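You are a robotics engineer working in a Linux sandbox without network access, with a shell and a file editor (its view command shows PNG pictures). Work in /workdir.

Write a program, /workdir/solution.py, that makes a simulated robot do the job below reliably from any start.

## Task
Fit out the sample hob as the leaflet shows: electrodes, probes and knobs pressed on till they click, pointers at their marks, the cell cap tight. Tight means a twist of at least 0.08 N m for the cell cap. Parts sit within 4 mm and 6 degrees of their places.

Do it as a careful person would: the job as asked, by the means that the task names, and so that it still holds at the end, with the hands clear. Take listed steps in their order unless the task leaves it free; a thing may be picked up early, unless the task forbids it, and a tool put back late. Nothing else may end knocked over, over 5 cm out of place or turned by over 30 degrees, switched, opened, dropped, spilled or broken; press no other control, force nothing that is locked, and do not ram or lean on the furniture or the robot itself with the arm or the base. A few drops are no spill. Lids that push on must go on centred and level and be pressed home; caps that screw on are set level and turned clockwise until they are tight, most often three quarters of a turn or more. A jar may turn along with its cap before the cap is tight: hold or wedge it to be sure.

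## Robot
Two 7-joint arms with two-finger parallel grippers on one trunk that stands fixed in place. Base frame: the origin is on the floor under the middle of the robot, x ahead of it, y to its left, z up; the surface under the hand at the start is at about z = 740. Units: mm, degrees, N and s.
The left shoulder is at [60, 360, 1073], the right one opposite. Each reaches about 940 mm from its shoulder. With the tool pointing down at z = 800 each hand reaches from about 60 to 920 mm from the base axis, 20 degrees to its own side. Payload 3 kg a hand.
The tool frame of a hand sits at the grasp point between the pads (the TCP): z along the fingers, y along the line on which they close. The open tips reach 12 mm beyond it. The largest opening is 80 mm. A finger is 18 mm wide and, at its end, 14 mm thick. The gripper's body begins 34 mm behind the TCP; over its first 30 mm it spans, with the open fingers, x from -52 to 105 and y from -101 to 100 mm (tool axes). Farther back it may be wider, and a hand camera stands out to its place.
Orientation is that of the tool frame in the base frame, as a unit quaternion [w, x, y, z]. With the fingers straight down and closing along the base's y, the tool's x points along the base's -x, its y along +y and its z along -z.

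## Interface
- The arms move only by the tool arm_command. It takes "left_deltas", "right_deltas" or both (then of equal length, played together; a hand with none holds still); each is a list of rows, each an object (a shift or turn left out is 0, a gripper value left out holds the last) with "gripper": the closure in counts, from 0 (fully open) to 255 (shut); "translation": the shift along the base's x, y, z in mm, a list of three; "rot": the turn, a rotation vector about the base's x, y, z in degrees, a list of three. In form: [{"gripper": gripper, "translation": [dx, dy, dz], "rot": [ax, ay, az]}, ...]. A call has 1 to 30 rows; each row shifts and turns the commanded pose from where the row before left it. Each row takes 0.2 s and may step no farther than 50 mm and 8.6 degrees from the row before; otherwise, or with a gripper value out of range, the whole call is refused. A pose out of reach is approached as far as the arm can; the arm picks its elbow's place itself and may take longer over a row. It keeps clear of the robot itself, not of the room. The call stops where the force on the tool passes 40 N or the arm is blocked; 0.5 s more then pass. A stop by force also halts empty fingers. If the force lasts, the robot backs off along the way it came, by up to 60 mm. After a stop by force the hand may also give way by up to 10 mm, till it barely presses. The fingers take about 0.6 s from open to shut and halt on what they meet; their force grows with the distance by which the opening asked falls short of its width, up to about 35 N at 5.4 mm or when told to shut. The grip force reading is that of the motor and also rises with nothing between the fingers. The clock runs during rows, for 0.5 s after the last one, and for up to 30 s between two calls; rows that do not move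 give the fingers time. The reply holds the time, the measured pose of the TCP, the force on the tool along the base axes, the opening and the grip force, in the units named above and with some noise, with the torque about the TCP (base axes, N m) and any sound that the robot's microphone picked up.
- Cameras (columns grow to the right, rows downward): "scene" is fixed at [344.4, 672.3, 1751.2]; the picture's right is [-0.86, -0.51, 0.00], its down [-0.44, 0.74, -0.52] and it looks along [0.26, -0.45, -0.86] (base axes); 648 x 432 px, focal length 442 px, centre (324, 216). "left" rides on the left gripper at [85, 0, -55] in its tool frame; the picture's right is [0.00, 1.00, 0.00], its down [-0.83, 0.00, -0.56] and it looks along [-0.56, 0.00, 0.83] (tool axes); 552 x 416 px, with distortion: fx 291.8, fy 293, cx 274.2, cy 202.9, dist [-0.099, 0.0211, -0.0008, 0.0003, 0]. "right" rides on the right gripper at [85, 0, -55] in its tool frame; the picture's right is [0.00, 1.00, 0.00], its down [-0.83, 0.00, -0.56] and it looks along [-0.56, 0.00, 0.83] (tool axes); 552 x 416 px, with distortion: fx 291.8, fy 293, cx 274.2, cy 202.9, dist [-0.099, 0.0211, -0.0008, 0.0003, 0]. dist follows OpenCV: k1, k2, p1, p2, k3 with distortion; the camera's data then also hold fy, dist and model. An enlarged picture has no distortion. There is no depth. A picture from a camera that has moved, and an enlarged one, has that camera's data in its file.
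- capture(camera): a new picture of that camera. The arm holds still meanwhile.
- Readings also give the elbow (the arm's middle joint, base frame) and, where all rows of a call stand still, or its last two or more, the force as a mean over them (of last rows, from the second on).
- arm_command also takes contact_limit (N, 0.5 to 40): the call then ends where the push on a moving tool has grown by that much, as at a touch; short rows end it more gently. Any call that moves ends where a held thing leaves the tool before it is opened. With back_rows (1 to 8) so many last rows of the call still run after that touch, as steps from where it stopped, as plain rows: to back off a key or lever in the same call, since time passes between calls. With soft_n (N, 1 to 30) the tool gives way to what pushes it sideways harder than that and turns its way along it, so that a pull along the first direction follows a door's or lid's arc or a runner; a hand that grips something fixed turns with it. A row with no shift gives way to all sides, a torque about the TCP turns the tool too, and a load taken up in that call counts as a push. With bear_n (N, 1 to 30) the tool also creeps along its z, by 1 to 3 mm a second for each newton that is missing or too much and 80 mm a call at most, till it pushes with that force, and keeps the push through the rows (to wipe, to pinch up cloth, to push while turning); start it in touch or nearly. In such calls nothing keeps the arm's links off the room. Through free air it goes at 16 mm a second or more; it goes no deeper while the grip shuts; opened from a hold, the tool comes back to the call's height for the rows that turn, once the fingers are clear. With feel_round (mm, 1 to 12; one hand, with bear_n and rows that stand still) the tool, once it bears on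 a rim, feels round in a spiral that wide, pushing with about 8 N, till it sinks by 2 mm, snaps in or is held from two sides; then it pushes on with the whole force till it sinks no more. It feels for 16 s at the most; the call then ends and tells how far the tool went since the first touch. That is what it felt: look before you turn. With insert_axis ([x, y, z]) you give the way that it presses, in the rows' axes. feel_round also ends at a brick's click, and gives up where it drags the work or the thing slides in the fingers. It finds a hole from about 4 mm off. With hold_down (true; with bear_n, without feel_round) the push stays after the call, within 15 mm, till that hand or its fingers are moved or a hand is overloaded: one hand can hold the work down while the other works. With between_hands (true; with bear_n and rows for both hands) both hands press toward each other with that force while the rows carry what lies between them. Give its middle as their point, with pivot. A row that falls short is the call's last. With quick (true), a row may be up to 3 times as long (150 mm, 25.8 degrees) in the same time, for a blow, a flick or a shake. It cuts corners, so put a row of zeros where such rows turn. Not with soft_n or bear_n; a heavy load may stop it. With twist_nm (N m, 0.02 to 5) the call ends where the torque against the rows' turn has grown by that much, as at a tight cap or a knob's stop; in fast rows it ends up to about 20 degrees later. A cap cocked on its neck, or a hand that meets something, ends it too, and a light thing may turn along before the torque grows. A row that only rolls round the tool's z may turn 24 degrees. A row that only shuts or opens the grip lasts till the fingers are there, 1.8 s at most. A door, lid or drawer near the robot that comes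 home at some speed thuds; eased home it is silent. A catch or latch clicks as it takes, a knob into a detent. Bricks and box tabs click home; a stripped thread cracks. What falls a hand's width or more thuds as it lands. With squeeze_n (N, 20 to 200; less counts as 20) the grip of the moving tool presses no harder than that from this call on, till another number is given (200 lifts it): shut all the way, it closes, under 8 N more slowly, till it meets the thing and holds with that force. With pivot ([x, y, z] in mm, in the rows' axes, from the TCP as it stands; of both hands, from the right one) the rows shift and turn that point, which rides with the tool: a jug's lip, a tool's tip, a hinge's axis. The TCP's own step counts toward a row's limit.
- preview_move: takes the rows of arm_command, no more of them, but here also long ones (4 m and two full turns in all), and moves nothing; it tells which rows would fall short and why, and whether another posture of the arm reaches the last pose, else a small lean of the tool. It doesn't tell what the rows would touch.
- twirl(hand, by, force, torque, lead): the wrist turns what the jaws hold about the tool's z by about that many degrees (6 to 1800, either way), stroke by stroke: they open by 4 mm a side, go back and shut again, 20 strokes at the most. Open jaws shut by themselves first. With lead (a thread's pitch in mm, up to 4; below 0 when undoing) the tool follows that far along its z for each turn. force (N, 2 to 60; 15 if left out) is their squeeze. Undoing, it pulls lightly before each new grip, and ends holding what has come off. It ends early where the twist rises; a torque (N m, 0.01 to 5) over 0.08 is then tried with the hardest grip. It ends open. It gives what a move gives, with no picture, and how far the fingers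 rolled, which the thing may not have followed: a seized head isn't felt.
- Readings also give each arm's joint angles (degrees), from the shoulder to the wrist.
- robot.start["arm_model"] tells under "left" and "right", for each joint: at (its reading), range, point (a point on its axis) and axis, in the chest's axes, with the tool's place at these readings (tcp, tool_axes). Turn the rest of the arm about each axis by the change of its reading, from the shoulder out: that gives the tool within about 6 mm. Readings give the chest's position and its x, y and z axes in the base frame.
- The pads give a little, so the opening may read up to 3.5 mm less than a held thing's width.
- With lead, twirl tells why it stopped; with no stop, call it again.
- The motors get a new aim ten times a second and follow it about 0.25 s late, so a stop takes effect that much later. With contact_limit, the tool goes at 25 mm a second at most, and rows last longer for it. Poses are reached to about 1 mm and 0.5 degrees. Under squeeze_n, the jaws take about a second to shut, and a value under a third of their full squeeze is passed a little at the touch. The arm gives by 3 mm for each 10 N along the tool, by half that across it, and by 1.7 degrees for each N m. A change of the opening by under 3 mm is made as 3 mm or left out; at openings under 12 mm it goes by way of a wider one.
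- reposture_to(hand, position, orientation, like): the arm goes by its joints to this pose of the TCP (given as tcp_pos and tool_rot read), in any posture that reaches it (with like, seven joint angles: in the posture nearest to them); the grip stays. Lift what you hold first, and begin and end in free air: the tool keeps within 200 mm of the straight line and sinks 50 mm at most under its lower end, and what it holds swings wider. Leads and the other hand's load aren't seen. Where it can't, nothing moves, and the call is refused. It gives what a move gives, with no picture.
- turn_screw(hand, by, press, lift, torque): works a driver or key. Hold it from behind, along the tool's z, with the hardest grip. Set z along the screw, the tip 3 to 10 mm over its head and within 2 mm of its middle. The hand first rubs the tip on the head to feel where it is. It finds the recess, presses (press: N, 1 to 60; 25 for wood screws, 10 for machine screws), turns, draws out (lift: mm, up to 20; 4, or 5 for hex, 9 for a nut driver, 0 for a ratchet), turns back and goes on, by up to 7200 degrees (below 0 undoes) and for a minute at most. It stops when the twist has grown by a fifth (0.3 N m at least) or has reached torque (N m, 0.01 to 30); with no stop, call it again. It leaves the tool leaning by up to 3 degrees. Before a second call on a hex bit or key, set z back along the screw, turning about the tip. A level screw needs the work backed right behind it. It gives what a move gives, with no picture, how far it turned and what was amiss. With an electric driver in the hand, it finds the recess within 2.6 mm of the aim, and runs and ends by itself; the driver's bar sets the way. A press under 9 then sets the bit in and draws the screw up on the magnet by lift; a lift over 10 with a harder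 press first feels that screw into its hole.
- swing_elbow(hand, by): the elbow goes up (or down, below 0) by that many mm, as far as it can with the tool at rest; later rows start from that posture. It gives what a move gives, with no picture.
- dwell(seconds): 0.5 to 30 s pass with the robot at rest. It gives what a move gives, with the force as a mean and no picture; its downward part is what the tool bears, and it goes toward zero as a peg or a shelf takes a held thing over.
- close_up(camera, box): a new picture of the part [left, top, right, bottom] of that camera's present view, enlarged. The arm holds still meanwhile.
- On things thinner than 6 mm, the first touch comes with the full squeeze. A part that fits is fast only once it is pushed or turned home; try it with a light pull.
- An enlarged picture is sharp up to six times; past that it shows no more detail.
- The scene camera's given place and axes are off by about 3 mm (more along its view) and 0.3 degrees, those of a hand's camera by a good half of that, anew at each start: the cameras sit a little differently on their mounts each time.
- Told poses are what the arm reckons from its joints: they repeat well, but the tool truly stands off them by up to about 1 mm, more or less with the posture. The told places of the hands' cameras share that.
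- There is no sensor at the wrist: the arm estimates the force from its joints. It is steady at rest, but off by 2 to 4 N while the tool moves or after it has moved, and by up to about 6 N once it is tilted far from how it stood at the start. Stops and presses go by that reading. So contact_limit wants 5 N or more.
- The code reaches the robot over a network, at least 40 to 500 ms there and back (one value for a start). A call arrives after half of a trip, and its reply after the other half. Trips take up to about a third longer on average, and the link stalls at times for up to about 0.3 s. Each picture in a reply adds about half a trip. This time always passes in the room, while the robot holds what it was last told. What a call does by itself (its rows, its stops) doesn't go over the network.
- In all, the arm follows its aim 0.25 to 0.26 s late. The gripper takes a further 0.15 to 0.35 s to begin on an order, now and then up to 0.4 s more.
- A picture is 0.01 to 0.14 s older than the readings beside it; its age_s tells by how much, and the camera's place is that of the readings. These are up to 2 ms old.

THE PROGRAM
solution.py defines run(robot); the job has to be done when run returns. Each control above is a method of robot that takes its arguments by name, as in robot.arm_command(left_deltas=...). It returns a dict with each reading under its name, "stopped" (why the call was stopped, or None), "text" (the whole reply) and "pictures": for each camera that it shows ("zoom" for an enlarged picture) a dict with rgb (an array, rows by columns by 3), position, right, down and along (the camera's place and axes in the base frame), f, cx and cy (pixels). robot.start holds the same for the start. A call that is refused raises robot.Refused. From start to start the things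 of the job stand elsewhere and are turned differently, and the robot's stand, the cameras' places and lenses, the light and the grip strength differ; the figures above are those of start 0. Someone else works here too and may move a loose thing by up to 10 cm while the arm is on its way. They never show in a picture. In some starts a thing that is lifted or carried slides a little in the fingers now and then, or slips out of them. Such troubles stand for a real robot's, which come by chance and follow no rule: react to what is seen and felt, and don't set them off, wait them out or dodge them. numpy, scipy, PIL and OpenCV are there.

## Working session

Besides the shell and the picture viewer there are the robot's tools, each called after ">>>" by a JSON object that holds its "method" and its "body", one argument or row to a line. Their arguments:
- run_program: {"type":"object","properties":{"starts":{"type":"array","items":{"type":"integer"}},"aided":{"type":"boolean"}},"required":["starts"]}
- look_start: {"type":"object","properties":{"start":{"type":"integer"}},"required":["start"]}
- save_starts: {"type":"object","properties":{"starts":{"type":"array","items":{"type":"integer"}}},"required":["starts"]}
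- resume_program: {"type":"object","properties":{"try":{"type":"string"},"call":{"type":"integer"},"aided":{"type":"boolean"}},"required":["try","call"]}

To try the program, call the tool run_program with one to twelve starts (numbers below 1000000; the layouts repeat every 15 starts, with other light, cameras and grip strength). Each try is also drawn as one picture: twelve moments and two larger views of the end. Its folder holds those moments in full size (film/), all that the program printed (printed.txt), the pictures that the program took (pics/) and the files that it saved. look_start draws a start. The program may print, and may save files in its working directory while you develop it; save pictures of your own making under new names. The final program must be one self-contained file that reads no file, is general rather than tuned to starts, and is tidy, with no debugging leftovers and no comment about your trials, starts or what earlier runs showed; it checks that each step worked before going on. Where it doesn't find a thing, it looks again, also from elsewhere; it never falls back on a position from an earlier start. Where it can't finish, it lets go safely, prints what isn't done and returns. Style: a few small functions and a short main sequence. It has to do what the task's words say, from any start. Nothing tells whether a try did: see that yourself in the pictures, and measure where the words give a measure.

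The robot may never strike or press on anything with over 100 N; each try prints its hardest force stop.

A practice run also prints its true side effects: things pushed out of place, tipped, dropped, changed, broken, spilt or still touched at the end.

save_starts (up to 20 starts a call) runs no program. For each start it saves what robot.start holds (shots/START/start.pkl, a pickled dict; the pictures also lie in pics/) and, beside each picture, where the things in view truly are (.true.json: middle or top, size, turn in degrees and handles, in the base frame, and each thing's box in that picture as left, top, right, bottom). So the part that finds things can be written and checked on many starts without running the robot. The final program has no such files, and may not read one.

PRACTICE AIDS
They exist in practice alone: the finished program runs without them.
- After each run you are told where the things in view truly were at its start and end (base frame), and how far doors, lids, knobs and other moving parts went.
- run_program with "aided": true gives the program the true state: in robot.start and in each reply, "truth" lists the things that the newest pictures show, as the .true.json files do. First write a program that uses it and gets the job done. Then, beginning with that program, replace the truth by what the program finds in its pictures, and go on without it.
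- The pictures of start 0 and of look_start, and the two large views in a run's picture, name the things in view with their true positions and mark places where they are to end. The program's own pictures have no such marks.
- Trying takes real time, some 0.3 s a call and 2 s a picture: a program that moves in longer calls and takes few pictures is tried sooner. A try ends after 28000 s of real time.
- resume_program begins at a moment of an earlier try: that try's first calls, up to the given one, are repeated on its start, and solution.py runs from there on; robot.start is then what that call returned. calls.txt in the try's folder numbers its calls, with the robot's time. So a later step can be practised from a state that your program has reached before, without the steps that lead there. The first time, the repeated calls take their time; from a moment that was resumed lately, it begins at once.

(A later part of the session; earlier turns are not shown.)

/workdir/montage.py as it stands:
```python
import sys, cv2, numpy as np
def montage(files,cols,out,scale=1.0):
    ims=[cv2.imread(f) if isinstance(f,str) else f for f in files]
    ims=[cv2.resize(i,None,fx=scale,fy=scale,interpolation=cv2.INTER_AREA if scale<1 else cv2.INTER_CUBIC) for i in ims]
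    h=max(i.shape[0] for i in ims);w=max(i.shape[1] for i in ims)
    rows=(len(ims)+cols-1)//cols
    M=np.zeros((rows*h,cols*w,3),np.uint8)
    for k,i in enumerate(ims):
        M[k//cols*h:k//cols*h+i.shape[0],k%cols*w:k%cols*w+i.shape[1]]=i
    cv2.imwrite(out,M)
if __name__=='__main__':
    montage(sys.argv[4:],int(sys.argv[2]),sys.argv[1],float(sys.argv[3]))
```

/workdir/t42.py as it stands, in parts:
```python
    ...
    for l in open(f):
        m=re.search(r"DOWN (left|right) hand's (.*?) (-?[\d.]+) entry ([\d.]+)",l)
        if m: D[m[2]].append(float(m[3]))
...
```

```bash
cd /workdir && cat src/a_head.py src/b_vision.py
```

```text
"""Fits out the sample hob, step by step in the order of its leaflet.

Lengths are in mm and angles in degrees.  A hand pose is the array (x, y, z, yaw, lean x,
lean y); its lean points the way that the fingertips stand off the vertical.  The place of
a thing is the middle of its foot.
"""
from contextlib import suppress
from dataclasses import KW_ONLY, dataclass, field
from functools import cached_property
from itertools import groupby, product

import cv2
import numpy as np
from scipy.ndimage import map_coordinates, uniform_filter1d
from scipy.optimize import least_squares
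from scipy.spatial.transform import Rotation


class Setback(Exception):
    """A step didn't go as planned."""


# ------------------------------------------------------------------ geometry

def polar(radius, angle, z=0.0):
    a = np.radians(angle)
    return np.stack(np.broadcast_arrays(radius * np.cos(a), radius * np.sin(a), z), -1)


def bearing(vector):
    return np.degrees(np.arctan2(vector[1], vector[0]))


def wrap(angle, period=360):
    return (angle + period / 2) % period - period / 2


def grid(*axes):
    return np.stack(np.meshgrid(*axes, indexing="ij"), -1).reshape(-1, len(axes)).astype(float)


def span(half, step):
    return np.arange(-(half // step), half // step + 1) * step


def rotation(vector):
    return Rotation.from_rotvec(vector, degrees=True).as_matrix()


def spun(yaw):
    return rotation([0, 0, yaw])


def axes_of(pose):
    return rotation([pose[5], -pose[4], 0]) @ spun(pose[3]) @ np.diag([-1, 1, -1])


def pose_at(point, heading=0, tilt=0, spin=0, tool_point=(0, 0, 0)):
    """The pose that has tool_point at point and leans by tilt towards heading."""
    pose = np.r_[point, heading + spin, polar(tilt, heading)[:2]].astype(float)
    pose[:3] -= axes_of(pose) @ tool_point
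    return pose


def pose_from(point, axes):
    lean = polar(np.degrees(np.arccos(min(1, -axes[2, 2]))), bearing(axes[:, 2]))[:2]
    yaw = -bearing((axes_of(np.r_[0, 0, 0, 0, lean]).T @ axes)[:, 0])
    return np.r_[point, yaw, lean]


def tipped(pose, turn, about):
    return pose_from(about + turn @ (pose[:3] - about), turn @ axes_of(pose))


def tilt_of(axes):
    return np.degrees(np.arccos(np.clip(axes[2, 2], -1, 1)))


def leaning(tilt, heading):
    """The turn that takes an upright thing's top towards heading."""
    return rotation(polar(tilt, heading + 90))


def angle_between(a, b):
    return np.degrees(np.arctan2(np.linalg.norm(np.cross(a, b)), a @ b))


def near(point, places, within=9):
    """Whether a point lies straight over or under one of the places."""
    return any(np.hypot(*(point - place)[:2]) < within for place in places)


def shifted(pose, by):
    return pose + np.r_[by, 0, 0, 0]


def raised(pose, by):
    return shifted(pose, (0, 0, by))


# ------------------------------------------------------------------ the hob and its parts

@dataclass(eq=False)
class Shape:
    """A turned shape; its profile of (radius, height) runs anticlockwise.  Stripes tell the
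    colours at some heights, marks where its pointer or arms are."""
    name: str
    colour: str
    profile: list
    stripes: dict = None
    marks: list = ()
    mark_colour: str = ""
    period: int = 0

    def __post_init__(self):
        self.profile = np.array(self.profile, float)
        self.radius, self.height = self.profile.max(0)
        self.bore, self.top = self.profile[:, 0].min(), max([self.height] + [z for _, z in self.marks])
        self.small, self.slender = self.radius < 30, self.height > 3 * self.radius
        self.stripes = {colour: self.rings(heights, .4 * (self.bore - self.radius), 45) for colour, heights
                        in (self.stripes or {self.colour: [self.height / 2]}).items()}
        section = np.zeros((int(self.height * 4) + 3, int(self.radius * 4) + 3), np.uint8)
        cv2.fillPoly(section, [np.int32(self.profile * 4 + .5)], 1)
        self.section = cv2.erode(section, np.ones((3, 3), np.uint8)) > 0
        self.tops = (section * np.arange(len(section))[:, None]).max(0) / 4

    def contains(self, points):
        r = np.minimum(np.hypot(points[..., 0], points[..., 1]) * 4 + .5, len(self.tops) - 1)
        z = np.clip(points[..., 2] * 4 + .5, -1, len(self.section) - 1)
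        return self.section[np.floor(z).astype(int), r.astype(int)]

    def rings(self, heights, margin=0, step=15):
        return polar(self.radius + margin, *grid(np.arange(0, 360, step), heights).T)

    def turns(self, step):
        """The turns about its axis after which the shape still fits its seat."""
        return range(0, 360, self.period or step)

    def attitudes(self, step):
        """The ways that the shape may lie after a fall, that many degrees apart."""
        steepest = 135 if self.slender else 180 if self.height > self.radius else 90 if self.small else 45
        for tilt in np.arange(0, steepest + 1, step):
            count = max(1, round(360 * np.sin(np.radians(tilt)) / step))
            yield from (leaning(tilt, 360 * i / count) for i in range(count))


ROD = [(0, 0), (2.2, 0), (2.5, 8.5), (5.45, 8.5), (5.45, 12.6), (5.45, 36.1)]
PROBE = Shape("flame probe", "copper", ROD + [(2.9, 36.1), (1.8, 43), (0, 43)],
              {"copper": [16, 24, 33], "brass": [10.5]})
ELECTRODE = Shape("electrode", "light", ROD + [(1.1, 36.1), (.6, 43), (0, 43)],
                  {"light": [16, 24, 33], "brass": [10.5]})
CENTRE_CAP = Shape("centre cap", "gold", [(9.5, 0), (14, 0), (14, 15), (13, 16), (0, 16), (0, 12), (9.5, 12)])
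PAN = Shape("drip pan", "light", [(40, 0), (70, 0), (70, 14.4), (67.3, 14.4), (67.3, 3), (40, 3)])
CROWN = Shape("crown", "light", [(29.3, 0), (33, 0), (33, 7), (44, 7), (44, 19), (32, 19),
                                 (32, 26), (29.3, 26)])
RING = Shape("flame ring", "gold", [(35.5, 0), (45, 0), (45, 12.8), (33.8, 12.8), (33.8, 1.7)])
SUPPORT = Shape("pan support", "dark", [(71.6, 0), (78.3, 0), (78.3, 10.4), (71.6, 10.4)],
                marks=[(r, 54) for r in (49, 56, 63, 69)] + [(75, z) for z in (22, 32, 42, 58)],
                mark_colour="dark", period=90)
CELL = Shape("cell", "copper", [(0, 0), (7, 0), (7, 33.3), (7, 47.4), (2.6, 47.4), (2.6, 50), (0, 50)],
             {"blue": [12, 19], "copper": [37, 44]})
CELL_CAP = Shape("cell cap", "red", [(12, 0), (16, 0), (16, 26), (15, 27), (0, 27), (0, 24), (12, 24)])
SEAL = Shape("knob seal", "light", [(4.7, 0), (22, 0), (22, 6), (5.5, 6), (4.7, 5)])
KNOB = Shape("knob", "dark", [(5, 0), (18, 0), (18, 21), (16, 23), (0, 23), (0, 14), (4.3, 14)],
             marks=[(r, 23) for r in (10, 12, 14, 16)], mark_colour="warm", period=360)
BURNER = Shape("burner", "dark", [(0, 0), (39, 0), (39, 12), (34, 12), (34, .3), (9, .3),
                                  (9, 33), (8, 34), (0, 34)])
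NECK = Shape("neck", "dark", [(7.6, 0), (11.5, 0), (11.5, 12), (7.6, 12)])
ROD_HOLDER = Shape("holder", "light", [(0, 0), (8, 0), (8, 12), (0, 12)])
CELL_HOLDER = Shape("holder", "light", [(0, 0), (12, 0), (12, 16), (0, 16)])
SHAFT = Shape("shaft", "gold", [(0, 0), (4, 0), (4, 20), (3, 21), (0, 21)])

LEAFLET = [(PROBE, ELECTRODE), (CENTRE_CAP, PAN), (CROWN,), (RING,), (SUPPORT,), (CELL,),
           (CELL_CAP,), (SEAL,), (KNOB,)]


# ------------------------------------------------------------------ vision

CAMERA_AT = np.array([85, 0, -55.])
CAMERA_AXES = np.array([[0, 1, 0], [-.827, 0, -.562], [-.562, 0, .827]])
MAT_TINT = np.array([.51, 1, .79])


def camera_of(pose):
    return pose[:3] + axes_of(pose) @ CAMERA_AT


class View:
    """A picture of a hand's camera, with the hand's pose and opening at that moment."""

    def __init__(self, picture, pose, opening, mount, mat=None):
        self.pose, self.opening = pose, opening
        self.rgb = cv2.GaussianBlur(np.float32(picture["rgb"]), (0, 0), 1) + 2
        u, _, vt = np.linalg.svd([picture["right"], picture["down"], picture["along"]])
        self.told_axes = u @ vt
        self.focal = np.array([picture["f"], picture.get("fy", picture["f"])])
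        self.centre = np.array([picture["cx"], picture["cy"]]) - .5
        self.distortion = picture.get("dist", [0] * 5)
        self.mount(mount)
        red, green, blue = self.rgb.transpose(2, 0, 1)
        greens = self.rgb[(green > 1.5 * red) & (green > blue) & (green > 50)]
        self.mat = np.median(greens, 0) if mat is None or len(greens) > .1 * red.size else mat

    def mount(self, error):
        """Corrects the camera's place on the hand and its told axes by a shift and a turn."""
        self.eye = camera_of(self.pose) + error[:3] @ self.told_axes
        self.axes = rotation(error[3:]) @ self.told_axes

    def project(self, points):
        q = (points - self.eye) @ self.axes.T
        x, y = (np.clip(q[..., i] / np.maximum(q[..., 2], 1), -1.3, 1.3) for i in (0, 1))
        k1, k2, p1, p2, _ = self.distortion
        r2 = x * x + y * y
        gain = 1 + r2 * (k1 + r2 * k2) + 2 * (p1 * y + p2 * x)
        return np.stack([x * gain + p2 * r2, y * gain + p1 * r2], -1) * self.focal + self.centre

    def sample(self, image, points):
        """The values of image where points show, and 0 outside it."""
        uv = np.float32(self.project(points))
        rows = uv.reshape(-1, uv.shape[-2], 2)
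        parts = [cv2.remap(image, rows[i:i + 30000], None, cv2.INTER_LINEAR)
                 for i in range(0, len(rows), 30000)]
        return np.concatenate(parts).reshape(uv.shape[:-1] + image.shape[2:])

    @cached_property
    def clear(self):
        """1 in the picture, but 0 where the fingers show."""
        mask = np.ones(self.rgb.shape[:2], np.float32)
        for side in (1, -1):
            finger = (FINGER + [0, self.opening / 2, 0]) * [1, side, 1]
            self.blot(mask, self.pose[:3] + finger @ axes_of(self.pose).T)
        return mask

    def blot(self, mask, points, value=0):
        cv2.fillConvexPoly(mask, cv2.convexHull(np.int32(self.project(points))), value)

    def colour(self, name):
        """Which pixels have that colour, with the green mat as the reference."""
        red, green, blue = np.log(self.rgb / self.mat * MAT_TINT).transpose(2, 0, 1)
        warmth, yellow = red - green, green - blue
        plain = (warmth > -.36) & (warmth < .25) & (yellow < .3)
        return self.clear * ({
            "light": plain & (green > -.4),
            "dark": (warmth > -.5) & (warmth < .3) & (green < -.45),
            "gold": (warmth > -.15) & (warmth < .45) & (yellow > .4),
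            "brass": (warmth > -.12) & (warmth < .25) & (yellow > .15),
            "blue": yellow < -.4,
            "copper": (warmth > .25) & (yellow > .15),
            "red": (warmth > .6) & (yellow < .3),
            "warm": warmth > .4,
            "mat": warmth < -.4}[name])

    @cached_property
    def edges(self):
        """For each pixel that lies on an edge, the unit vector at twice that edge's angle."""
        gy, gx = np.gradient(np.log(self.rgb + 20), axis=(0, 1))
        doubled = np.stack([(gx * gx - gy * gy).sum(2), (2 * gx * gy).sum(2)], -1)
        return doubled / (np.linalg.norm(doubled, axis=2, keepdims=True) + .02 ** 2)

    def behind_fingers(self, points):
        x, y, z = np.moveaxis((points - self.pose[:3]) @ axes_of(self.pose), -1, 0)
        gap = abs(y) - self.opening / 2
        return (abs(x) < 11) & (gap > -1) & (gap < 17 - np.minimum(z, 0)) & (z < 14)


def colour_pattern(shape):
    """Rings of points on a shape's top, which have its colour, and beside it, which haven't."""
    turn = np.arange(0, 360, 15)
    radii = shape.bore + (shape.radius - shape.bore) * np.array([.3, .5, .7])
    on = np.vstack([polar(r, turn, shape.tops[int(r * 4)]) for r in radii])
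    margin = 3 + .4 * shape.height
    radii = [r for r in (shape.radius + margin, shape.bore - margin) if r > 0]
    return on, np.vstack([polar(r, turn, shape.height / 2) for r in radii])


def match_colour(view, colour, pattern, places):
    """How well a pattern's points show that colour, and lack it, at each of the places."""
    image = cv2.GaussianBlur(view.colour(colour), (0, 0), 1)
    on, off = (view.sample(image, places[:, None] + points).mean(1) for points in pattern)
    return on * (1 - off)


def peak(scores, places, within):
    """The middle of the highest hill of scores, and its height."""
    hill = np.linalg.norm(places - places[scores.argmax()], axis=1) < within
    weights = hill * np.maximum(scores - .9 * scores.max(), 0) + 1e-12
    return weights @ places / weights.sum(), scores.max()


def marked_axes(view, shape, place, axes=np.eye(3)):
    """A shape's axes, turned the way that its pointer or arms point."""
    if not shape.marks:
        return axes
    angles = np.arange(0, shape.period, .5)
    turns = angles[:, None] + np.arange(0, 360, shape.period)
    points = np.hstack([polar(r, turns, z) for r, z in shape.marks]) @ axes.T + place
    share = view.sample(view.colour(shape.mark_colour), points).mean(1)
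    if share.max() < .4:
        raise Setback(f"can't see how the {shape.name} is turned")
    weights = np.maximum(share - .7 * share.max(), 0)
    return axes @ spun(bearing(weights @ polar(1, angles * 360 / shape.period)) * shape.period / 360)


def visible_rims(view, shape, place, axes):
    """Points on those edges of a shape that show in a view, and their directions."""
    eye, points, along = (view.eye - place) @ axes, [], []
    for (radius, z), (next_radius, next_z) in zip(shape.profile, np.roll(shape.profile, -1, 0)):
        turn = np.linspace(0, 360, int(min(6 * radius, 84)), endpoint=False)
        points.append(polar(radius, turn, z))
        along.append(polar(1, turn + 90))
        if 0 < radius < np.hypot(*eye[:2]) and next_z > z + 2:
            sides = bearing(eye) + np.array([-1, 1]) * np.degrees(np.arccos(radius / np.hypot(*eye[:2])))
            sides, heights = grid(sides, np.arange(z + 1, next_z, 1.5)).T
            points.append(polar(np.interp(heights, (z, next_z), (radius, next_radius)), sides, heights))
            along.append(np.tile([0, 0, 1], (len(points[-1]), 1)))
    points, along = np.vstack(points), np.vstack(along)
    sight = eye - points
    sight /= np.linalg.norm(sight, axis=1, keepdims=True)
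    rays = points[:, None] + np.geomspace(1, 70, 40)[:, None] * sight[:, None]
    hidden = shape.contains(rays) | view.behind_fingers(place + rays @ axes.T)
    uv = view.project(place + points @ axes.T)
    shown = ~hidden.any(1) & (uv > 4).all(1) & (uv < np.subtract(view.rgb.shape[1::-1], 5)).all(1)
    return points[shown], along[shown]


def image_normals(view, points, along):
    step = view.project(points + .01 * along) - view.project(points)
    return step[:, ::-1] * [1, -1] / np.linalg.norm(step, axis=1, keepdims=True)


def pixel_size(view, place):
    return (place - view.eye) @ view.axes[2] / view.focal[0]


def match_edges(view, shape, places, blur, axes=np.eye(3)):
    """How well a shape's edges agree with the picture's, at each of the places."""
    middle = places.mean(0)
    points, along = (a @ axes.T for a in visible_rims(view, shape, middle, axes))
    if len(points) < 12:
        return np.zeros(len(places))
    nx, ny = image_normals(view, middle + points, along).T
    edges = cv2.GaussianBlur(view.edges, (0, 0), blur / pixel_size(view, middle))
    seen = view.sample(edges, places[:, None] + points)
    return (seen[..., 0] * (nx * nx - ny * ny) + seen[..., 1] * 2 * nx * ny).mean(1)


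def stripes_in(views, shape):
    """For each view and each of a shape's colours: the view, where it shows that colour, and
    points of the shape that have it."""
    return [(view, view.colour(colour), points) for view in views for colour, points in shape.stripes.items()]


def match_pose(views, shape, spots, step, blur):
    """For each way that a shape may lie on one of the spots, its best score, place and axes."""
    stripes = stripes_in(views, shape)
    for axes in shape.attitudes(step):
        rims = shape.rings([0, shape.height]) @ axes.T
        places = spots - [*rims.mean(0)[:2], rims[:, 2].min()]
        scores = np.prod([match_edges(view, shape, places, blur, axes).clip(0) for view in views] +
                         [view.sample(image, places[:, None] + points @ axes.T).mean(1) + .15
                          for view, image, points in stripes], 0)
        yield scores.max(), places[scores.argmax()], axes


def best_of(guesses, count):
    return sorted(guesses, key=lambda guess: -guess[0])[:count]


def nearest_edges(view, shape, place, axes, within):
    """Pairs a shape's edge points with the picture's edges next to them."""
    points, along = visible_rims(view, shape, place, axes)
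    world = place + points @ axes.T
    normals = image_normals(view, world, along @ axes.T)
    offsets = span(max(2.5, within / pixel_size(view, place)), .25)
    uv = view.project(world)[:, None] + offsets[:, None] * normals[:, None]
    shades = np.stack([map_coordinates(plane, [uv[..., 1], uv[..., 0]], order=1, mode="nearest")
                       for plane in np.log(view.rgb + 20).transpose(2, 0, 1)], -1)
    slopes = uniform_filter1d(np.linalg.norm(np.gradient(shades, .25, axis=1), axis=2), 5, mode="mirror")
    best, rows = slopes.argmax(1), np.arange(len(points))
    weights = np.clip(slopes[rows, best] / .04 - .25, 0, 1) * (best > 1) * (best < len(offsets) - 2)
    return points, uv[rows, best], normals, weights


@dataclass
class Fit:
    place: np.ndarray
    axes: np.ndarray
    mount: np.ndarray
    quality: float


def fit_shape(views, shape, guesses, axes, freedom, within=1.5):
    """Fits a shape to the edges in views, from a guess at its place for each.  Freedom tells
    how far off its x, y and z, its tilt, its scale and, if it goes on, the six numbers of the
    camera's mount may be."""
    freedom, place, level = np.insert(freedom, 3, freedom[3]), np.mean(guesses, 0), axes

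    def unpack(x, scaled=True):
        values = np.r_[x * freedom, np.zeros(6)]
        for view in views if len(freedom) > 6 else ():
            view.mount(values[6:12])
        turned = level @ rotation([*values[3:5], 0]) * (1 + values[5] * scaled)
        return place + values[:3], turned, values[6:12]

    def misses(x):
        at, axes, _ = unpack(x)
        return np.concatenate([((view.project(at + points @ axes.T) - uv) * normals).sum(1)
                               for view, (points, uv, normals, _) in zip(views, pairs)])

    x = np.zeros(len(freedom))
    for reach in within * np.array([1, .7, .45, .3, .3]):
        pairs = [nearest_edges(view, shape, guess, axes, reach) for view, guess in zip(views, guesses)]
        weights = np.concatenate([pair[3] for pair in pairs])
        if reach == within and len(views) > 1:
            x = least_squares(lambda x: np.r_[misses(x) * weights / 4, x], x).x
        x = least_squares(lambda x: np.r_[misses(x) * weights, x], x, loss="cauchy",
                          f_scale=.8, max_nfev=12).x
        at, axes, _ = unpack(x)
        guesses = [at] * len(views)
    agree = (abs(misses(x)) < 1.2) & (weights > .1)
    return Fit(*unpack(x, False), agree.sum() / max(len(agree), 20))
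```

```bash
cd /workdir && cat src/c_arm.py src/d_bench.py
```

```text
# ------------------------------------------------------------------ the arms

TIP = 12.5
FULL_STRETCH = 717


def block(xs, ys, zs, step=10):
    """Points on the faces of a block."""
    points = grid(*(np.linspace(a, b, 2 + int(abs(b - a) / step)) for a, b in (xs, ys, zs)))
    return points[((points == points.min(0)) | (points == points.max(0))).any(1)]


PAD = grid(span(9, 1), [0], np.arange(-5, TIP + .1, .5))
FINGER = np.vstack([block((-9, 9), (0, 14), (-5, TIP), 5), block((-10, 10), (10, 26), (-30, -20))])
PALM = np.vstack([block((-22, 22), (-103, 103), (-100, -32)), block((-55, -30), (-18, 18), (-82, -42)),
                  block((30, 114), (-14, 14), (-84, -46)), block((-45, 45), (-45, 45), (-150, -100), 30)])
WRIST = np.array([(x, y, -np.sqrt(60 ** 2 - x * x)) for x, y in grid(span(50, 25), span(130, 13))])


class Arm:
    def __init__(self, robot, side):
        self.robot, self.side, self.reply = robot, side, robot.start
        self.sign = 1 if side == "left" else -1
        self.shoulder = np.array([60, 360 * self.sign, 1073])
        self.mount, self.mat, self.load, self.clicked = np.zeros(6), None, None, False

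    def reading(self, name):
        return np.array(self.reply[f"{self.side}_{name}"], float)

    @property
    def pose(self):
        axes = Rotation.from_quat(np.roll(self.reading("tool_rot"), -1)).as_matrix()
        return self.unwound(pose_from(self.reading("tcp_pos"), axes))

    @property
    def opening(self):
        return float(self.reading("opening"))

    def wrist_turn(self, pose):
        """How far the last joint stands from the middle of its range in that pose."""
        return wrap(pose[3] - bearing(pose[:3] - self.shoulder) + 45 * self.sign)

    def unwound(self, pose):
        yaw = self.wrist_turn(pose) + bearing(pose[:3] - self.shoulder) - 45 * self.sign
        return np.r_[pose[:3], yaw, pose[4:]]

    def wrist(self, pose):
        """The middle of the wrist in that pose, and the axis that it bends about."""
        along = axes_of(pose)[:, 2]
        across = np.cross(along, pose[:3] - self.shoulder)
        across /= np.linalg.norm(across)
        return pose[:3] - 207 * along - 88 * np.cross(across, along), across

    def stretch(self, pose):
        return np.linalg.norm(self.wrist(pose)[0] - self.shoulder)

    def reaches(self, pose):
        """Whether the arm gets to a pose with its elbow up and its wrist within its ranges."""
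        way, stretch = self.wrist(pose)[0] - self.shoulder, self.stretch(pose)
        if stretch > FULL_STRETCH or abs(self.wrist_turn(pose)) > 148:
            return False
        forearm = angle_between(way, [0, 0, 1]) + np.degrees(np.arccos(stretch / 786 + 60.6 / stretch))
        outwards, sideways, _ = np.r_[pose[4:], 0] @ spun(bearing(way))
        return forearm + outwards < 197 and abs(sideways) < 32

    def points(self, pose, opening):
        """Points on the outside of the fingers, the hand and the wrist."""
        finger = FINGER + [0, opening / 2, 0]
        hand = np.vstack([PALM, finger, finger * [1, -1, 1]]) @ axes_of(pose).T + pose[:3]
        middle, across = self.wrist(pose)
        return np.vstack([hand, middle + WRIST @ [np.cross(across, [0, 0, 1]), across, [0, 0, 1]]])

    def holds(self, width=None):
        """Whether the pads press on something, and on something of that width if it is given."""
        fits = width is None or width - 9 < self.opening < width + 3
        return fits and self.opening > 1 and self.reading("gripper_force") > 4

    def carries(self):
        """Whether the load is still between the pads, and not something thinner from under it."""
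        return self.load and self.holds() and self.opening > self.load.width - 7

    def ask(self, control, **arguments):
        try:
            return getattr(self.robot, control)(**arguments)
        except self.robot.Refused as refusal:
            raise Setback(f"{control} was refused: {refusal}") from None

    def play(self, rows, **guard):
        """Plays rows.  Returns whether a touch ended them."""
        self.reply = self.ask("arm_command", **{f"{self.side}_deltas": rows}, **guard)
        self.clicked |= "snap" in self.reply["text"]
        stopped = self.reply["stopped"]
        if stopped and "as much as was asked" not in stopped and "feel_round" not in guard:
            raise Setback(stopped)
        return bool(stopped)

    def go(self, *poses, step=45, rest=0, opening=None, **guard):
        """Moves from the measured pose through the poses.  Returns whether a touch ended that."""
        path = [self.pose]
        for pose, stride in zip(map(self.unwound, poses), np.broadcast_to(step, len(poses))):
            change = pose - path[-1]
            count = max(np.linalg.norm(change[:3]) / stride, np.linalg.norm(change[3:]) / 7)
            path += list(np.linspace(path[-1], pose, int(np.ceil(count - .01)) + 1)[1:])
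        path += [path[-1]] * rest
        for first in range(0, len(path) - 1, 30):
            leg = path[first:first + 31]
            rows = [{"translation": (b - a)[:3].tolist(),
                     "rot": Rotation.from_matrix(axes_of(b) @ axes_of(a).T).as_rotvec(True).tolist()}
                    for a, b in zip(leg, leg[1:])]
            if opening is not None:
                rows[0]["gripper"] = round(255 * (1 - opening / 80))
            if self.play(rows, **guard):
                return True
        if "out of reach" in self.reply["text"] and np.linalg.norm(self.pose - path[-1]) > 5:
            raise Setback("a pose was out of reach")
        return False

    def rise(self, by, step=15):
        self.play([{"translation": [0, 0, step]}] * round(by / step))

    def lower(self, *poses, step):
        """Moves through the poses, but only as far as a touch."""
        return self.go(*poses, step=step, contact_limit=6 if self.stretch(poses[-1]) < 708 else 10)

    def feel_in(self):
        """Feels round till the held part sinks into its seat.  Returns False if it slid off."""
        before = self.pose
        self.play([{}] * 2, bear_n=12, feel_round=3, insert_axis=[0, 0, -1])
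        note("FELT", self.pose - before, self.reading("wrist_force"), (self.reply["stopped"] or "")[-70:-45])
        return near(self.pose, [before], 5)

    def grip(self, opening):
        self.play([{"gripper": round(255 * (1 - opening / 80))}])

    def untwist(self):
        """Brings the elbow back over the arm where the shoulder has wound up."""
        joints = self.reading("joint angles")
        if max(abs(joints[0]) - 30, abs(joints[2])) > 65:
            note("UNTWIST", joints)
            self.go(np.r_[self.pose[:2], 1020, self.pose[3:]])
            with suppress(Setback):
                self.reply = self.ask(
                    "reposture_to", hand=self.side, position=self.reading("tcp_pos").tolist(),
                    orientation=self.reading("tool_rot").tolist(),
                    like=[0, abs(joints[1]), 0, joints[3], 0, *joints[5:]])

    def look(self, points=None):
        """A picture of the hand's camera; with points, an enlarged one that holds them."""
        if points is None:
            picture = self.ask("capture", camera=self.side)["pictures"][self.side]
        else:
            picture = self.ask("close_up", camera=self.side, box=self.box_round(points))["pictures"]["zoom"]
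        view = View(picture, self.pose, self.opening, self.mount, self.mat)
        self.mat = view.mat
        return view

    def box_round(self, points):
        camera, pose = self.robot.start["pictures"][self.side], self.pose
        size = np.array(camera["rgb"].shape[1::-1])
        q = (points - camera_of(pose)) @ axes_of(pose) @ CAMERA_AXES.T
        uv = q[:, :2] / np.maximum(q[:, 2:], 20) * camera["f"] + [camera["cx"], camera["cy"]]
        half = size / 2 * np.clip((np.ptp(uv, axis=0) / size).max(), .2, .999)
        middle = np.clip((uv.min(0) + uv.max(0)) / 2, half + .1, size - half - .1)
        return np.r_[middle - half, middle + half].tolist()


def camera_pose(point, distance, heading, tilt, spin):
    """The pose from which the hand's camera has point in its middle."""
    return pose_at(point, heading, tilt, spin, CAMERA_AT + distance * CAMERA_AXES[2])


# ------------------------------------------------------------------ the bench

TABLE, HOB_HEIGHT = 740, 58
CAP_LOOSE, CAP_TIGHT = (0, 0, 7), (0, 0, 2.5)


@dataclass
class Hold:
    """How a shape is gripped: at radius from its axis and between the heights low and high,
    across width, with the hand's heading turned by turn from the way to that spot.  The jaws
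    open by gap more for taking it and by release for leaving it; they close to squeeze.  From
    drop above its seat downwards, it is on its guide; a snug one is felt onto that guide.
    A push of click makes it snap in."""
    radius: float
    low: float
    high: float
    width: float
    turn: float = 0
    tilts: tuple = (0,)
    gap: float = 12
    release: float = 9
    squeeze: float = 0
    drop: float = 4.5
    snug: bool = False
    click: float = 0


STEEP = (0, 10, 15, 20, 25, 30, 35, 40, 45)
HOLDS = {
    PROBE: Hold(0, 22, 36, 11, tilts=STEEP[:5], drop=12, snug=True, click=18),
    ELECTRODE: Hold(0, 22, 36, 11, tilts=STEEP[:5], drop=6, snug=True, click=20),
    CENTRE_CAP: Hold(0, 3, 15, 28, tilts=STEEP, drop=7),
    PAN: Hold(68.6, 4.5, 14, 3, turn=90, gap=16, release=11, drop=7),
    CROWN: Hold(0, 19.7, 26, 66, tilts=STEEP, gap=14, release=12),
    RING: Hold(39.5, 5.3, 13, 11, turn=90, release=6),
    SUPPORT: Hold(54, 44, 58, 6, turn=180, tilts=STEEP, gap=20, release=14, drop=7),
    CELL: Hold(0, 39.5, 48, 14, snug=True),
    CELL_CAP: Hold(0, 9, 26, 32, tilts=STEEP, drop=2.5),
    SEAL: Hold(0, .8, 6, 44, gap=14, release=8, squeeze=36, drop=15),
    KNOB: Hold(0, 5, 21, 36, drop=8, snug=True, click=28),
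}


@dataclass(eq=False)
class Thing:
    shape: Shape
    place: np.ndarray
    axes: np.ndarray = field(default_factory=lambda: np.eye(3))

    @property
    def middle(self):
        return self.place + self.axes[:, 2] * self.shape.height / 2

    def bands(self):
        """Its upward faces as rows of x, y, inner radius, outer radius and height."""
        shape, (x, y, z) = self.shape, self.place
        if shape.slender:
            return [(x, y, 0, shape.radius, z + shape.height)]
        faces = zip(shape.profile, np.roll(shape.profile, -1, 0))
        rows = [(x, y, b[0], a[0], z + max(a[1], b[1])) for a, b in faces if b[0] < a[0]]
        for radius, turn in product(dict(shape.marks), range(0, 360, shape.period or 360)):
            rows.append((*(self.place + self.axes @ polar(radius, turn))[:2], 0, 4, z + shape.top))
        return rows

    def outline(self, margin=0):
        """Rings of points round its foot and its top."""
        return self.place + self.shape.rings([0, self.shape.top], margin) @ self.axes.T


@dataclass(eq=False)
class Part(Thing):
    """A loose thing.  Its seat lies at offset from a fixture; slot is its place in the rack.
    It is lost as long as it isn't known to stand upright at its place."""
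    _: KW_ONLY
    arm: Arm
    fixture: Thing
    offset: np.ndarray = None
    seat_yaw: float = 0
    slot: np.ndarray = None
    lost: bool = False
    seated: bool = False

    @property
    def seat(self):
        return Thing(self.shape, self.fixture.place + self.offset, spun(self.seat_yaw))

    def sits(self, within=3.5):
        """Whether it stands level in its seat, and turned the right way."""
        seat, period = self.seat, self.shape.period
        turn = wrap(bearing(self.axes[:, 0]) - self.seat_yaw, period) if period else 0
        x, y, z = self.place - seat.place
        down = abs(z) < max(2.5, self.shape.radius / 15)
        return down and np.hypot(x, y) < within and tilt_of(self.axes) < 4 and abs(turn) < 4

    def __str__(self):
        return f"{self.arm.side} hand's {self.shape.name}"


@dataclass
class Block:
    """A level block; middle lies on its top."""
    middle: np.ndarray
    yaw: float
    half: tuple

    def point(self, x, y, z=0):
        return self.middle + spun(self.yaw) @ [x, y, z]

    def covers(self, points, margin):
        local = (points[:, :2] - self.middle[:2]) @ spun(self.yaw)[:2, :2]
        return (abs(local) < np.add(self.half, margin)).all(1)

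    def hides(self, thing, pose):
        """Whether it hides much of a thing from the camera of a hand in that pose."""
        return np.mean([(self.covers(ray, 0) & (ray[:, 2] < self.middle[2] - 2)).any()
                        for ray in np.linspace(thing.outline(), camera_of(pose), 60, axis=1)]) > .15


@dataclass
class Bench:
    """What is known of the work place."""
    arms: list
    hob: Block = None
    rack: Block = None
    things: list = field(default_factory=list)
    setbacks: int = 0

    @property
    def table(self):
        return self.hob.middle[2] - HOB_HEIGHT

    def other(self, arm):
        return self.arms[arm is self.arms[0]]

    def parts(self, *shapes):
        return [thing for thing in self.things if thing.shape in (shapes or HOLDS)]

    def floor(self, points):
        """The spots on the table or on the hob under some points."""
        return np.c_[points[:, :2], self.table + HOB_HEIGHT * self.hob.covers(points, 0)]

    def relief(self, *without):
        """A function that gives the height of what stands within a margin of some points."""
        x, y, inner, outer, top = np.array(
            [band for thing in self.things if thing not in without for band in thing.bands()]).T

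        def heights(points, margin):
            away = np.hypot(points[:, :1] - x, points[:, 1:2] - y)
            tops = np.where((away > inner - margin) & (away < outer + margin), top, self.table).max(1)
            for solid in (self.hob, self.rack):
                tops = np.maximum(tops, solid.middle[2] * solid.covers(points, margin))
            return tops
        return heights

    def slots_for(self, part):
        """The free places in the rack that take a part, its own first."""
        rods = self.parts(PROBE, ELECTRODE)
        slots = [part.slot] + [rod.slot for rod in rods if rod.seated and part in rods]
        return slots if part.shape.slender else []

    def spare_place(self, part):
        """A free patch nearby, on the table or on the hob, where a part can be stood aside.
        Slender parts go by a corner of the hob, where the other hand has room to lean far over."""
        sign, relief = part.arm.sign, self.relief(part)
        if part.shape.slender:
            return self.hob.point(-96, 185 * sign)
        places = grid(np.arange(590, 790, 10), 100 + sign * np.arange(240, 500, 10), [self.table])
        if part.shape.small:
            places = np.vstack([places, self.hob.point(-10, 0), self.hob.point(-75, 165 * sign)])
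        margins = part.shape.radius + np.array([5, 20, 35, 55, 80])
        crowding = sum(relief(places, margin) > places[:, 2] for margin in margins)
        return places[np.argmin(300 * crowding + np.linalg.norm(places - part.place, axis=1))]


# ------------------------------------------------------------------ planning

def pose_cost(arm, pose, opening, relief):
    """How awkward a pose is: infinite out of reach or where the hand would touch something."""
    if not arm.reaches(pose):
        return np.inf
    cost = 1.5 * max(0, arm.stretch(pose) - 695) + max(0, abs(arm.wrist_turn(pose)) - 140)
    points = arm.points(pose, opening)
    points = points[points[:, 2] < TABLE + 125]
    for margin, price in ((10, 3), (5, 8), (3, 15), (2, 15), (1, 40), (0, np.inf)):
        points = points[points[:, 2] < relief(points, margin) + .3]
        if not len(points):
            break
        cost += price
    return cost


@dataclass
class Plan:
    cost: float = np.inf
    pose: np.ndarray = None
    opening: float = 0


class Load:
    """A part in the hand, with its place and axes in the tool's frame."""

    def __init__(self, arm, part, pose):
        self.arm, self.part, self.width = arm, part, arm.opening
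        self.set(part, pose)

    def set(self, thing, pose):
        tool = axes_of(pose)
        self.place, self.axes = (thing.place - pose[:3]) @ tool, tool.T @ thing.axes

    def at(self, pose):
        tool = axes_of(pose)
        return Thing(self.part.shape, pose[:3] + tool @ self.place, tool @ self.axes)

    def square_up(self):
        """Notes that pads which close across the part draw its axis into their middle plane."""
        hold, up = HOLDS[self.part.shape], self.axes[:, 2]
        if not hold.radius and self.arm.holds(hold.width):
            turn = Rotation.align_vectors(up * [1, 0, 1], up)[0].as_matrix()
            self.place = (self.place - self.place @ up * (up - turn @ up)) * [1, 0, 1]
            self.axes = turn @ self.axes

    def pose_for(self, place, axes):
        tool = axes @ self.axes.T
        return self.arm.unwound(pose_from(place - tool @ self.place, tool))


def plan_release(load, goal, turns, relief, coming_from):
    """The handiest of the poses in which the load stands at goal, turned by one of the turns."""
    arm, hold = load.arm, HOLDS[goal.shape]
    opening, best = hold.width + hold.release, Plan()
    for yaw in turns:
        pose = load.pose_for(goal.middle + spun(yaw) @ (goal.place - goal.middle), spun(yaw) @ goal.axes)
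        cost = pose_cost(arm, raised(pose, 4), opening, relief) + abs(pose[3] - coming_from[3]) / 60
        if cost < best.cost:
            best = Plan(cost, pose, opening)
    return best


def pinch(point, heading, tilt, spin, height, short):
    """The pose in which the pads reach down to point, and so much of their height has its
    middle that far short of point."""
    pad = PAD @ axes_of(pose_at((0, 0, 0), 0, tilt, spin)).T
    lowest = pad[:, 2].min()
    lead = pad[pad[:, 2] < lowest + height, 0].mean() + short
    return pose_at(point - polar(lead, heading, lowest), heading, tilt, spin)


def grasps(part, tilt, spin, short):
    """The poses all round a part in which the pads grip it."""
    hold = HOLDS[part.shape]
    for direction in range(0, 360, 90 if part.shape is SUPPORT else 15):
        point = part.place + polar(hold.radius, direction, hold.low)
        pose = pinch(point, direction + hold.turn, tilt, spin, hold.high - hold.low, short)
        yield part.arm.unwound(tipped(pose, part.axes, part.place))


def plan_grip(bench, part, goal, without=()):
    """The handiest grasp for taking a part to goal."""
    arm, hold, best = part.arm, HOLDS[part.shape], Plan()
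    relief = bench.relief(part, *without)
    if tilt_of(part.axes) > 55:
        return best
    for short, gap, tilt, spin in product((0, 3, 6), (hold.gap, 5), hold.tilts, (180, 0)):
        price = 6 * short + 20 * (gap < hold.gap) + (tilt / 3 if spin else tilt)
        if price > best.cost or short and hold.radius:
            continue
        opening = hold.width + gap
        plans = [Plan(price + pose_cost(arm, pose, opening, relief) + abs(pose[3] - arm.pose[3]) / 60,
                      pose, opening) for pose in grasps(part, tilt, spin, short)]
        for plan in sorted(plans, key=lambda plan: plan.cost)[:None if part.shape.period else 1]:
            if plan.cost < best.cost:
                load = Load(arm, part, plan.pose)
                plan.cost += plan_release(load, goal, part.shape.turns(15), relief, plan.pose).cost
                best = min(best, plan, key=lambda plan: plan.cost)
    return best


def plan_rescue(bench, arm, part):
    """The grasp across a fallen part from which a hand can turn it farthest towards upright."""
    relief, best = bench.relief(part), Plan()
    up, outline = part.axes[:, 2], part.outline()
    point = part.place + .6 * part.shape.height * up
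    depths = np.array([1, .6]) * min(part.shape.radius - 1.2, 9)
    for short, depth, tilt, spin, heading in product(
            (0, 4, -4, 7, -7), depths, range(45, -1, -5), (0, 180), range(0, 360, 10)):
        pose = arm.unwound(pinch(point - [0, 0, depth], heading, tilt, spin, 2 * depth, short))
        camera_side, across, along = axes_of(pose).T
        short_of_upright = angle_between(-along, up) - (45 if camera_side @ up > 0 else 25)
        cost = (max(0, short_of_upright) + 1.5 * abs(angle_between(across, up) - 90) +
                4 * abs(short) + 15 * (depth < depths[0]))
        if cost < best.cost:
            opening = 2 * abs((outline - point) @ across).max() + 9
            plan = Plan(cost + pose_cost(arm, pose, opening, relief) / 5, pose, opening)
            best = min(best, plan, key=lambda plan: plan.cost)
    return best


def headroom(bench, arm, pose, margin):
    """How far the hand and its load stand above what lies within margin of them."""
    points, without = np.vstack([arm.points(pose, opening) for opening in (20, 80)]), []
    if arm.load:
        held, without = arm.load.at(pose), [arm.load.part]
        discs = [held.outline(-share * held.shape.radius) for share in (0, .3, .7, 1)]
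        points = np.vstack([points, *discs])
    return (points[:, 2] - bench.relief(*without)(points, margin)).min()


def travel(bench, arm, pose, **options):
    """Takes the hand up, over everything in between, and down to pose."""
    start, pose = arm.pose, arm.unwound(pose)
    level = max(p[2] + 18 - headroom(bench, arm, p, 18) for p in np.linspace(start, pose, 24))
    arm.go(raised(start, max(0, level - start[2])), raised(pose, max(0, level - pose[2])), pose,
           **options)


def look_from(bench, arm, pose, points=None):
    """Takes the open hand to a pose, or higher where that is tight, and takes a picture."""
    if bench.hob:
        travel(bench, arm, raised(pose, max(0, 20 - headroom(bench, arm, pose, 18))), rest=2, opening=80)
    else:
        arm.go(pose, rest=2, opening=80)
    return arm.look(points)


def park(bench, arm):
    home = np.r_[620, 100 + 460 * arm.sign, 980, arm.pose[3], 0, 0]
    home[3] += np.clip(arm.wrist_turn(home), -120, 120) - arm.wrist_turn(home)
    travel(bench, arm, home) if bench.hob else arm.go(home)


def call_up(bench, arm):
    """Takes the other arm out of this one's way."""
    other = bench.other(arm)
    if other.pose[2] < 970 or abs(other.pose[1] - 100) < 380:
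        park(bench, other)
    arm.untwist()
```

```bash
cd /workdir && ls; ls -d */ | head -80; cat show.py off.py; ls 038_start130 2>/dev/null | head
```

```text
__pycache__
build.sh
cl.py
dev.py
ed1.py
ed10.py
ed2.py
ed3.py
ed4.py
ed5.py
ed6.py
ed7.py
ed8.py
ed9.py
exp1.py
lg.py
lib0.py
lib1.py
log.txt
m.png
m1.py
m2.png
m2.py
m3.png
m3.py
m4.py
m5.py
m6.py
m7.py
mc.pkl
mc.py
meas.py
mock.py
montage.py
moves.txt
o0.txt
o1.txt
off.py
opt.py
pics
prof.py
rep.py
res.sh
runs
shots
show.py
sol_031.py
sol_keep.py
solution.py
src
src_016
src_019
src_027
src_030
src_031
src_035
src_037
src_038
start0
sub.py
t1.py
t10.py
t11.py
t12.py
t13.py
t14.py
t15.py
t16.py
t17.py
t18.py
t19.py
t2.py
t20.pkl
t20.py
t21.py
t22.py
t23.py
t24.py
t25.py
t26.py
t27.pkl
t27.py
t28.py
t29.pkl
t29.py
t3.py
t30.py
t31.py
t32.py
t33.py
t34.py
t35.pkl
t35.py
t36.py
t37.py
t38.py
t39.pkl
t39.py
t4.py
t40.py
t41.py
t42.py
t43.py
t44.py
t45.pkl
t45.py
t46.py
t47.py
t48.py
t5.py
t6.py
t9.py
tab.py
x_drop.py
x_rods.py
x_slip.py
__pycache__/
pics/
runs/
shots/
src/
src_016/
src_019/
src_027/
src_030/
src_031/
src_035/
src_037/
src_038/
start0/
from off import *
a=sys.argv[1:];o=dict(x.split('=') for x in a if '=' in x);ims=[]
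for x in a:
    if '=' in x: continue
    if '_' in x: run=x;F=FITS(run) if glob.glob(f'runs/{run}/fits.pkl') else [];continue
    n=int(x);its=[(SH[f['shape']],f['place'],f['axes']) for f in F if n in f['views']] if int(o.get('m',1)) else []
    ims.append(draw(V(run,n),its[-1:],float(o.get('s',.8)),run.split('start')[1]+':'+x))
montage(ims,int(o.get('c',3)),'m.png')
import pickle,numpy as np,cv2,json,glob,time,sys
exec(''.join(open(f).read() for f in sorted(glob.glob('src/[a-f]_*.py'))))
from montage import montage
np.set_printoptions(precision=1,suppress=True,linewidth=200)
SH={s.name:s for s in globals().values() if isinstance(s,Shape)} if 0 else {s.name:s for s in list(globals().values()) if isinstance(s,Shape)}
def note(*a): print(*[round(float(x),2) if isinstance(x,(float,np.floating)) else x for x in a])
def P(r,n): return pickle.load(open(f'runs/{r}/v{n}.pkl','rb'))
def V(r,n):
    p=P(r,n);return View(p,p['pose'],float(p['opening']),p['mount'],p['mat'])
def FITS(r): return pickle.load(open(f'runs/{r}/fits.pkl','rb'))
def draw(v,items,scale=1.5,label=''):
    im=cv2.resize((255*(np.clip(v.rgb[...,::-1],0,255)/255)**.85).astype(np.uint8),None,fx=scale,fy=scale,interpolation=cv2.INTER_CUBIC if scale>=1 else cv2.INTER_AREA)
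    for it in items:
        shape,place=it[:2];ax=it[2] if len(it)>2 else np.eye(3)
        pts,_=visible_rims(v,shape,place,ax)
        for u in (v.project(place+pts@ax.T)+.5)*scale-.5: cv2.circle(im,(int(round(u[0])),int(round(u[1]))),1 if scale>.75 else 0,(255,0,255),-1)
    cv2.putText(im,str(label),(4,16),0,.5,(0,255,255),2)
    return im
class FakeArm:
    side='x'
    def __init__(s,v): s.v=v;s.pose=v.pose;s.opening=v.opening
    def look(s,*a): return s.v
    def reading(s,n): return 0
TN={'flame probe':'flame probe','electrode':'burner electrode','centre cap':'centre cap','drip pan':'drip pan','crown':'burner crown','flame ring':'flame ring','pan support':'pan support','cell':'igniter cell','cell cap':'cell cap','knob seal':'knob seal','knob':'pointer knob'}
def HT(s): return 58 if s is SUPPORT else s.height
def truth_near(p,shape,at):
    T=[t for t in p['truth'] or [] if t['name']==TN[shape.name]]
    if not T: return None
    t=min(T,key=lambda t:np.linalg.norm(np.array(t['centre'])-at))
    return t if np.linalg.norm(np.array(t['centre'])-at)<45 else None
def held_cases(runs):
    import re
    for r in runs:
        F=FITS(r);first=False
        for l in open(f'runs/{r}/log.txt'):
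            if ' PLAN ' in l: first=True
            m=re.match(r'\d+s c\d+ p(\d+) HELD (.*?) \((\w+) hand\) \[(.*?)\] \[(.*?)\]',l)
            if m and first:
                first=False;n=int(m[1]);f=[f for f in F if n in f['views']][-1];p=P(r,n);T=axes_of(p['pose'])
                d=np.array(m[4].split(),float);w=np.array(m[5].split(),float)
                place=f['place']-T@d;axes=rotation(T@w).T@f['axes'];sh=SH[m[2]]
                yield r,n,sh,m[3],p,place,axes,d,w,f['q']
```

```bash
cd /workdir && sq() { sed -E "s/(left|right) hand's //g; s/  +/ /g; s/\[ /[/g; s/ \]/]/g; s/^[0-9]+s //" | cut -c1-140; }; ls runs/038_start130 | head -5; grep -n "seal" runs/038_start130/log.txt | sq | tail -50; echo; grep -E "knob( |$)" runs/038_start126/log.txt | grep -v seal | sq; cat t46.py
```

```text
calls.txt
film
film.png
fits.pkl
log.txt
127:661s c310 p73 LOC knob seal [0.7 -0.7 0.] 0.85
128:661s c310 p73 PLAN knob seal [612.7 571.3 740.] 0.01 [612.7 571.3 753.3 -135. 0. 0.] 58 left
129:667s c314 p74 HELD knob seal [-0.5 -0.2 -0.7] [0.1 -0.1 -0.] 0.87 open 40.1 19.7
130:672s c317 p75 HELD knob seal [0. -0.2 0.] [0.1 -0.1 -0.] 0.87 open 40.1 19.8
131:678s c319 p75 DOWN knob seal 0.15 entry 21.0 [0.2 -0.2 0.1 -0.1 -0.4 -0.1] [0.6 0.5 2.3]
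132:682s c323 p76 SEAT knob seal [0.5 -0.3 -0.] 0.78 [0.6 -0.2 0.3] 0.17 0.8 0
133:689s c326 p77 LOC knob seal [2.1 -0. -0.] 0.84
134:689s c326 p77 PLAN knob seal [586.1 -418.2 740.] 0.01 [586.1 -418.2 753.3 45. 0. 0.] 58 right
135:694s c330 p78 HELD knob seal [-0.2 0.5 -0.3] [-0.1 0.2 0.] 0.85 open 40.1 19.1
138:698s c332 p78 SETBACK knob seal stopped in row 9 (right hand): the held thing left the tool; the commanded pose is now the measured one
139:704s c336 p78 FELL knob seal [641.8 -163.3 837.]
140:720s c344 p81 EXAM knob seal [641.8 -163.3 743.2] [634. -154.3 772.8] 4.0 0.0
141:749s c350 p84 EXAM knob seal [628. -223.3 743.2] [629.3 -222.7 740.5] 0.31 0.78
142:757s c352 p85 LOC knob seal [0.2 0.3 0.] 0.84
143:757s c352 p85 PLAN knob seal [629.5 -222.4 740.2] 0.5 [629.5 -222.4 753.5 105. 0. 0.] 58 right
144:762s c356 p86 HELD knob seal [-0.2 0.5 -0.3] [-0.4 0.3 -0.] 0.85 open 39.8 16.4
147:766s c358 p86 SETBACK knob seal stopped in row 5 (right hand): the held thing left the tool; the commanded pose is now the measured one
148:771s c362 p86 FELL knob seal [654.7 -105.5 839.2]
149:784s c370 p89 EXAM knob seal [654.7 -105.5 801.2] [655.8 -66. 799.3] 80.37 0.48
150:784s c370 p89 PLAN knob seal [655.8 -66. 799.3] 33.7 [645.9 -66. 809.9 0. 35. 0.] 52.76 right
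151:814s c373 p89 SETBACK knob seal the fingers didn't close on the knob seal
153:840s c387 p92 EXAM knob seal [652.8 -66. 799.8] [654.7 -84.8 782.3] 83.62 0.49
154:840s c387 p92 SETBACK knob seal no room or reach for gripping the knob seal
155:883s c399 p95 EXAM knob seal [651.7 -84.8 782.7] [654.8 -75.4 777.8] 85.04 0.5
156:883s c399 p95 SETBACK knob seal no room or reach for gripping the knob seal
157:926s c411 p98 EXAM knob seal [651.9 -75.5 778.1] [655.8 -85.7 788.1] 84.37 0.46
158:926s c411 p98 SETBACK knob seal no room or reach for gripping the knob seal

c353 p84 LOC knob [5.3 1.6 0.] 0.84
c353 p84 PLAN knob [613.9 -61.9 740.] 3.25 [613.9 -61.9 757.5 6.2 0. 0.] 48 right
c357 p85 HELD knob [-0.1 0.2 -0.2] [0.4 0. 0.] 0.84 open 35.2 28.2
c360 p86 HELD knob [-0. 0.3 -0.] [0.2 -0. 0.] 0.96 open 35.2 27.9
c362 p86 DOWN knob 1.79 entry 14.0 [0.3 0.4 1.8 -0.5 -0.2 0.2] [3.8 -0.9 -0.9]
c367 p87 SEAT knob [-0.2 0.2 -0.] 0.82 [-0.3 0.2 0.] 0.15 0.83 0
c370 p88 LOC knob [2.1 -0.7 0.] 0.82
c370 p88 PLAN knob [607.2 342.9 739.6] 2.15 [607.2 342.9 757.1 -69. 0. 0.] 48 left
c374 p89 HELD knob [-0.4 -0. -0.5] [-0.3 -0. -0.] 0.92 open 35.5 28.0
c375 p89 SETBACK knob the knob doesn't go in
c377 p89 ASIDE knob [610. 420. 739.6] 0.17 -> 0 0.0 [609.9 420.6 754.9 -69.1 -0.3 -0.1]
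c386 p90 LOC knob [-0.6 -0.7 0.] 0.77
c386 p90 PLAN knob [609.4 419.3 739.6] 0.36 [609.4 419.3 757.1 -70.2 0. 0.] 48 left
c390 p91 HELD knob [-0.5 -0.2 -0.6] [-0.1 0.1 -0.] 0.94 open 35.4 27.5
c393 p92 HELD knob [2.4 -0.2 8.4] [-0.2 0.2 -0.] 0.9 open 34.8 26.3
c395 p92 DOWN knob 13.9 entry 14.0 [0. 0.1 13.9 -0.2 -0.2 -0.1] [2.3 1.8 0.3]
c401 p93 SEAT knob [-0.1 -0.6 0.] 0.74 [-0.1 -0.5 0.1] 0.14 0.74 0
c405 p95 EXAM knob [684.5 175. 816.1] [684.5 174.6 825.4] 179.93 0.69
c405 p95 SETBACK knob the knob doesn't sit right
c417 p98 EXAM knob [684.5 174.6 813.9] [684.6 174.7 804.6] 0.1 0.8
c417 p98 PLAN knob [684.6 174.7 804.6] 0.38 [684.5 174.7 822.1 -124.5 0. 0.1] 48 left
c421 p99 HELD knob [-0.3 -0.1 -0.4] [0.1 0. -0.] 0.89 open 34.8 28.1
c424 p100 HELD knob [0.1 -0.1 0.1] [-0.1 -0. 0.] 0.9 open 34.8 28.0
c426 p100 DOWN knob 1.6 entry 14.0 [0.5 -0.3 1.6 0.1 -0.1 -0.1] [1. 0.1 1.5]
c431 p101 SEAT knob [-0.2 -0.6 0.] 0.83 [-0.1 -0.4 0.3] 0.13 0.83 0
from off import *
import re
from multiprocessing import Pool
jobs=[]
for n in('030','031','035','036'):
  for d in sorted(glob.glob(f'runs/{n}_start*')):
    for l in open(d+'/log.txt'):
        m=re.search(r"p(\d+) EXAM \w+ hand's (.*?) \[(.*?)\] \[(.*?)\] ([\d.]+) ([\d.]+)",l)
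        if m and .2<float(m[6])<.66: jobs.append((d[5:],int(m[1]),m[2],np.array(m[3].split(),float),np.array(m[4].split(),float),float(m[5]),float(m[6])))
hob=Block(np.array([775,100,798.]),0,(125,215));B=Bench([],hob)
def one(j):
    r,n,name,mid,pl,t,q=j;sh=SH[name];vs=[V(r,n-1),V(r,n)]
    f=fit_anyhow(vs,sh,B.floor(mid[None])[0]);m=Thing(sh,f.place,f.axes).middle
    g=fit_anyhow(vs,sh,B.floor(m[None])[0])
    return f"{r[:3]}/{r[9:]} p{n} {name[-7:]} {np.hypot(*(m-mid)[:2]):.0f} {f.place.round()} t{tilt_of(f.axes):.0f} q{f.quality:.2f} -> {(g.place-f.place).round()} t{tilt_of(g.axes):.0f} q{g.quality:.2f}".replace('. ',' ').replace('.]',']')
print(len(jobs))
with Pool(2) as p: print(re.sub(' +',' ','\n'.join(p.map(one,jobs,1))))
```

```bash
cd /workdir && python show.py 038_start130 87 88 89 91 92 038_start126 93 94 95 c=3 s=.7
```

```text
(no output)
```

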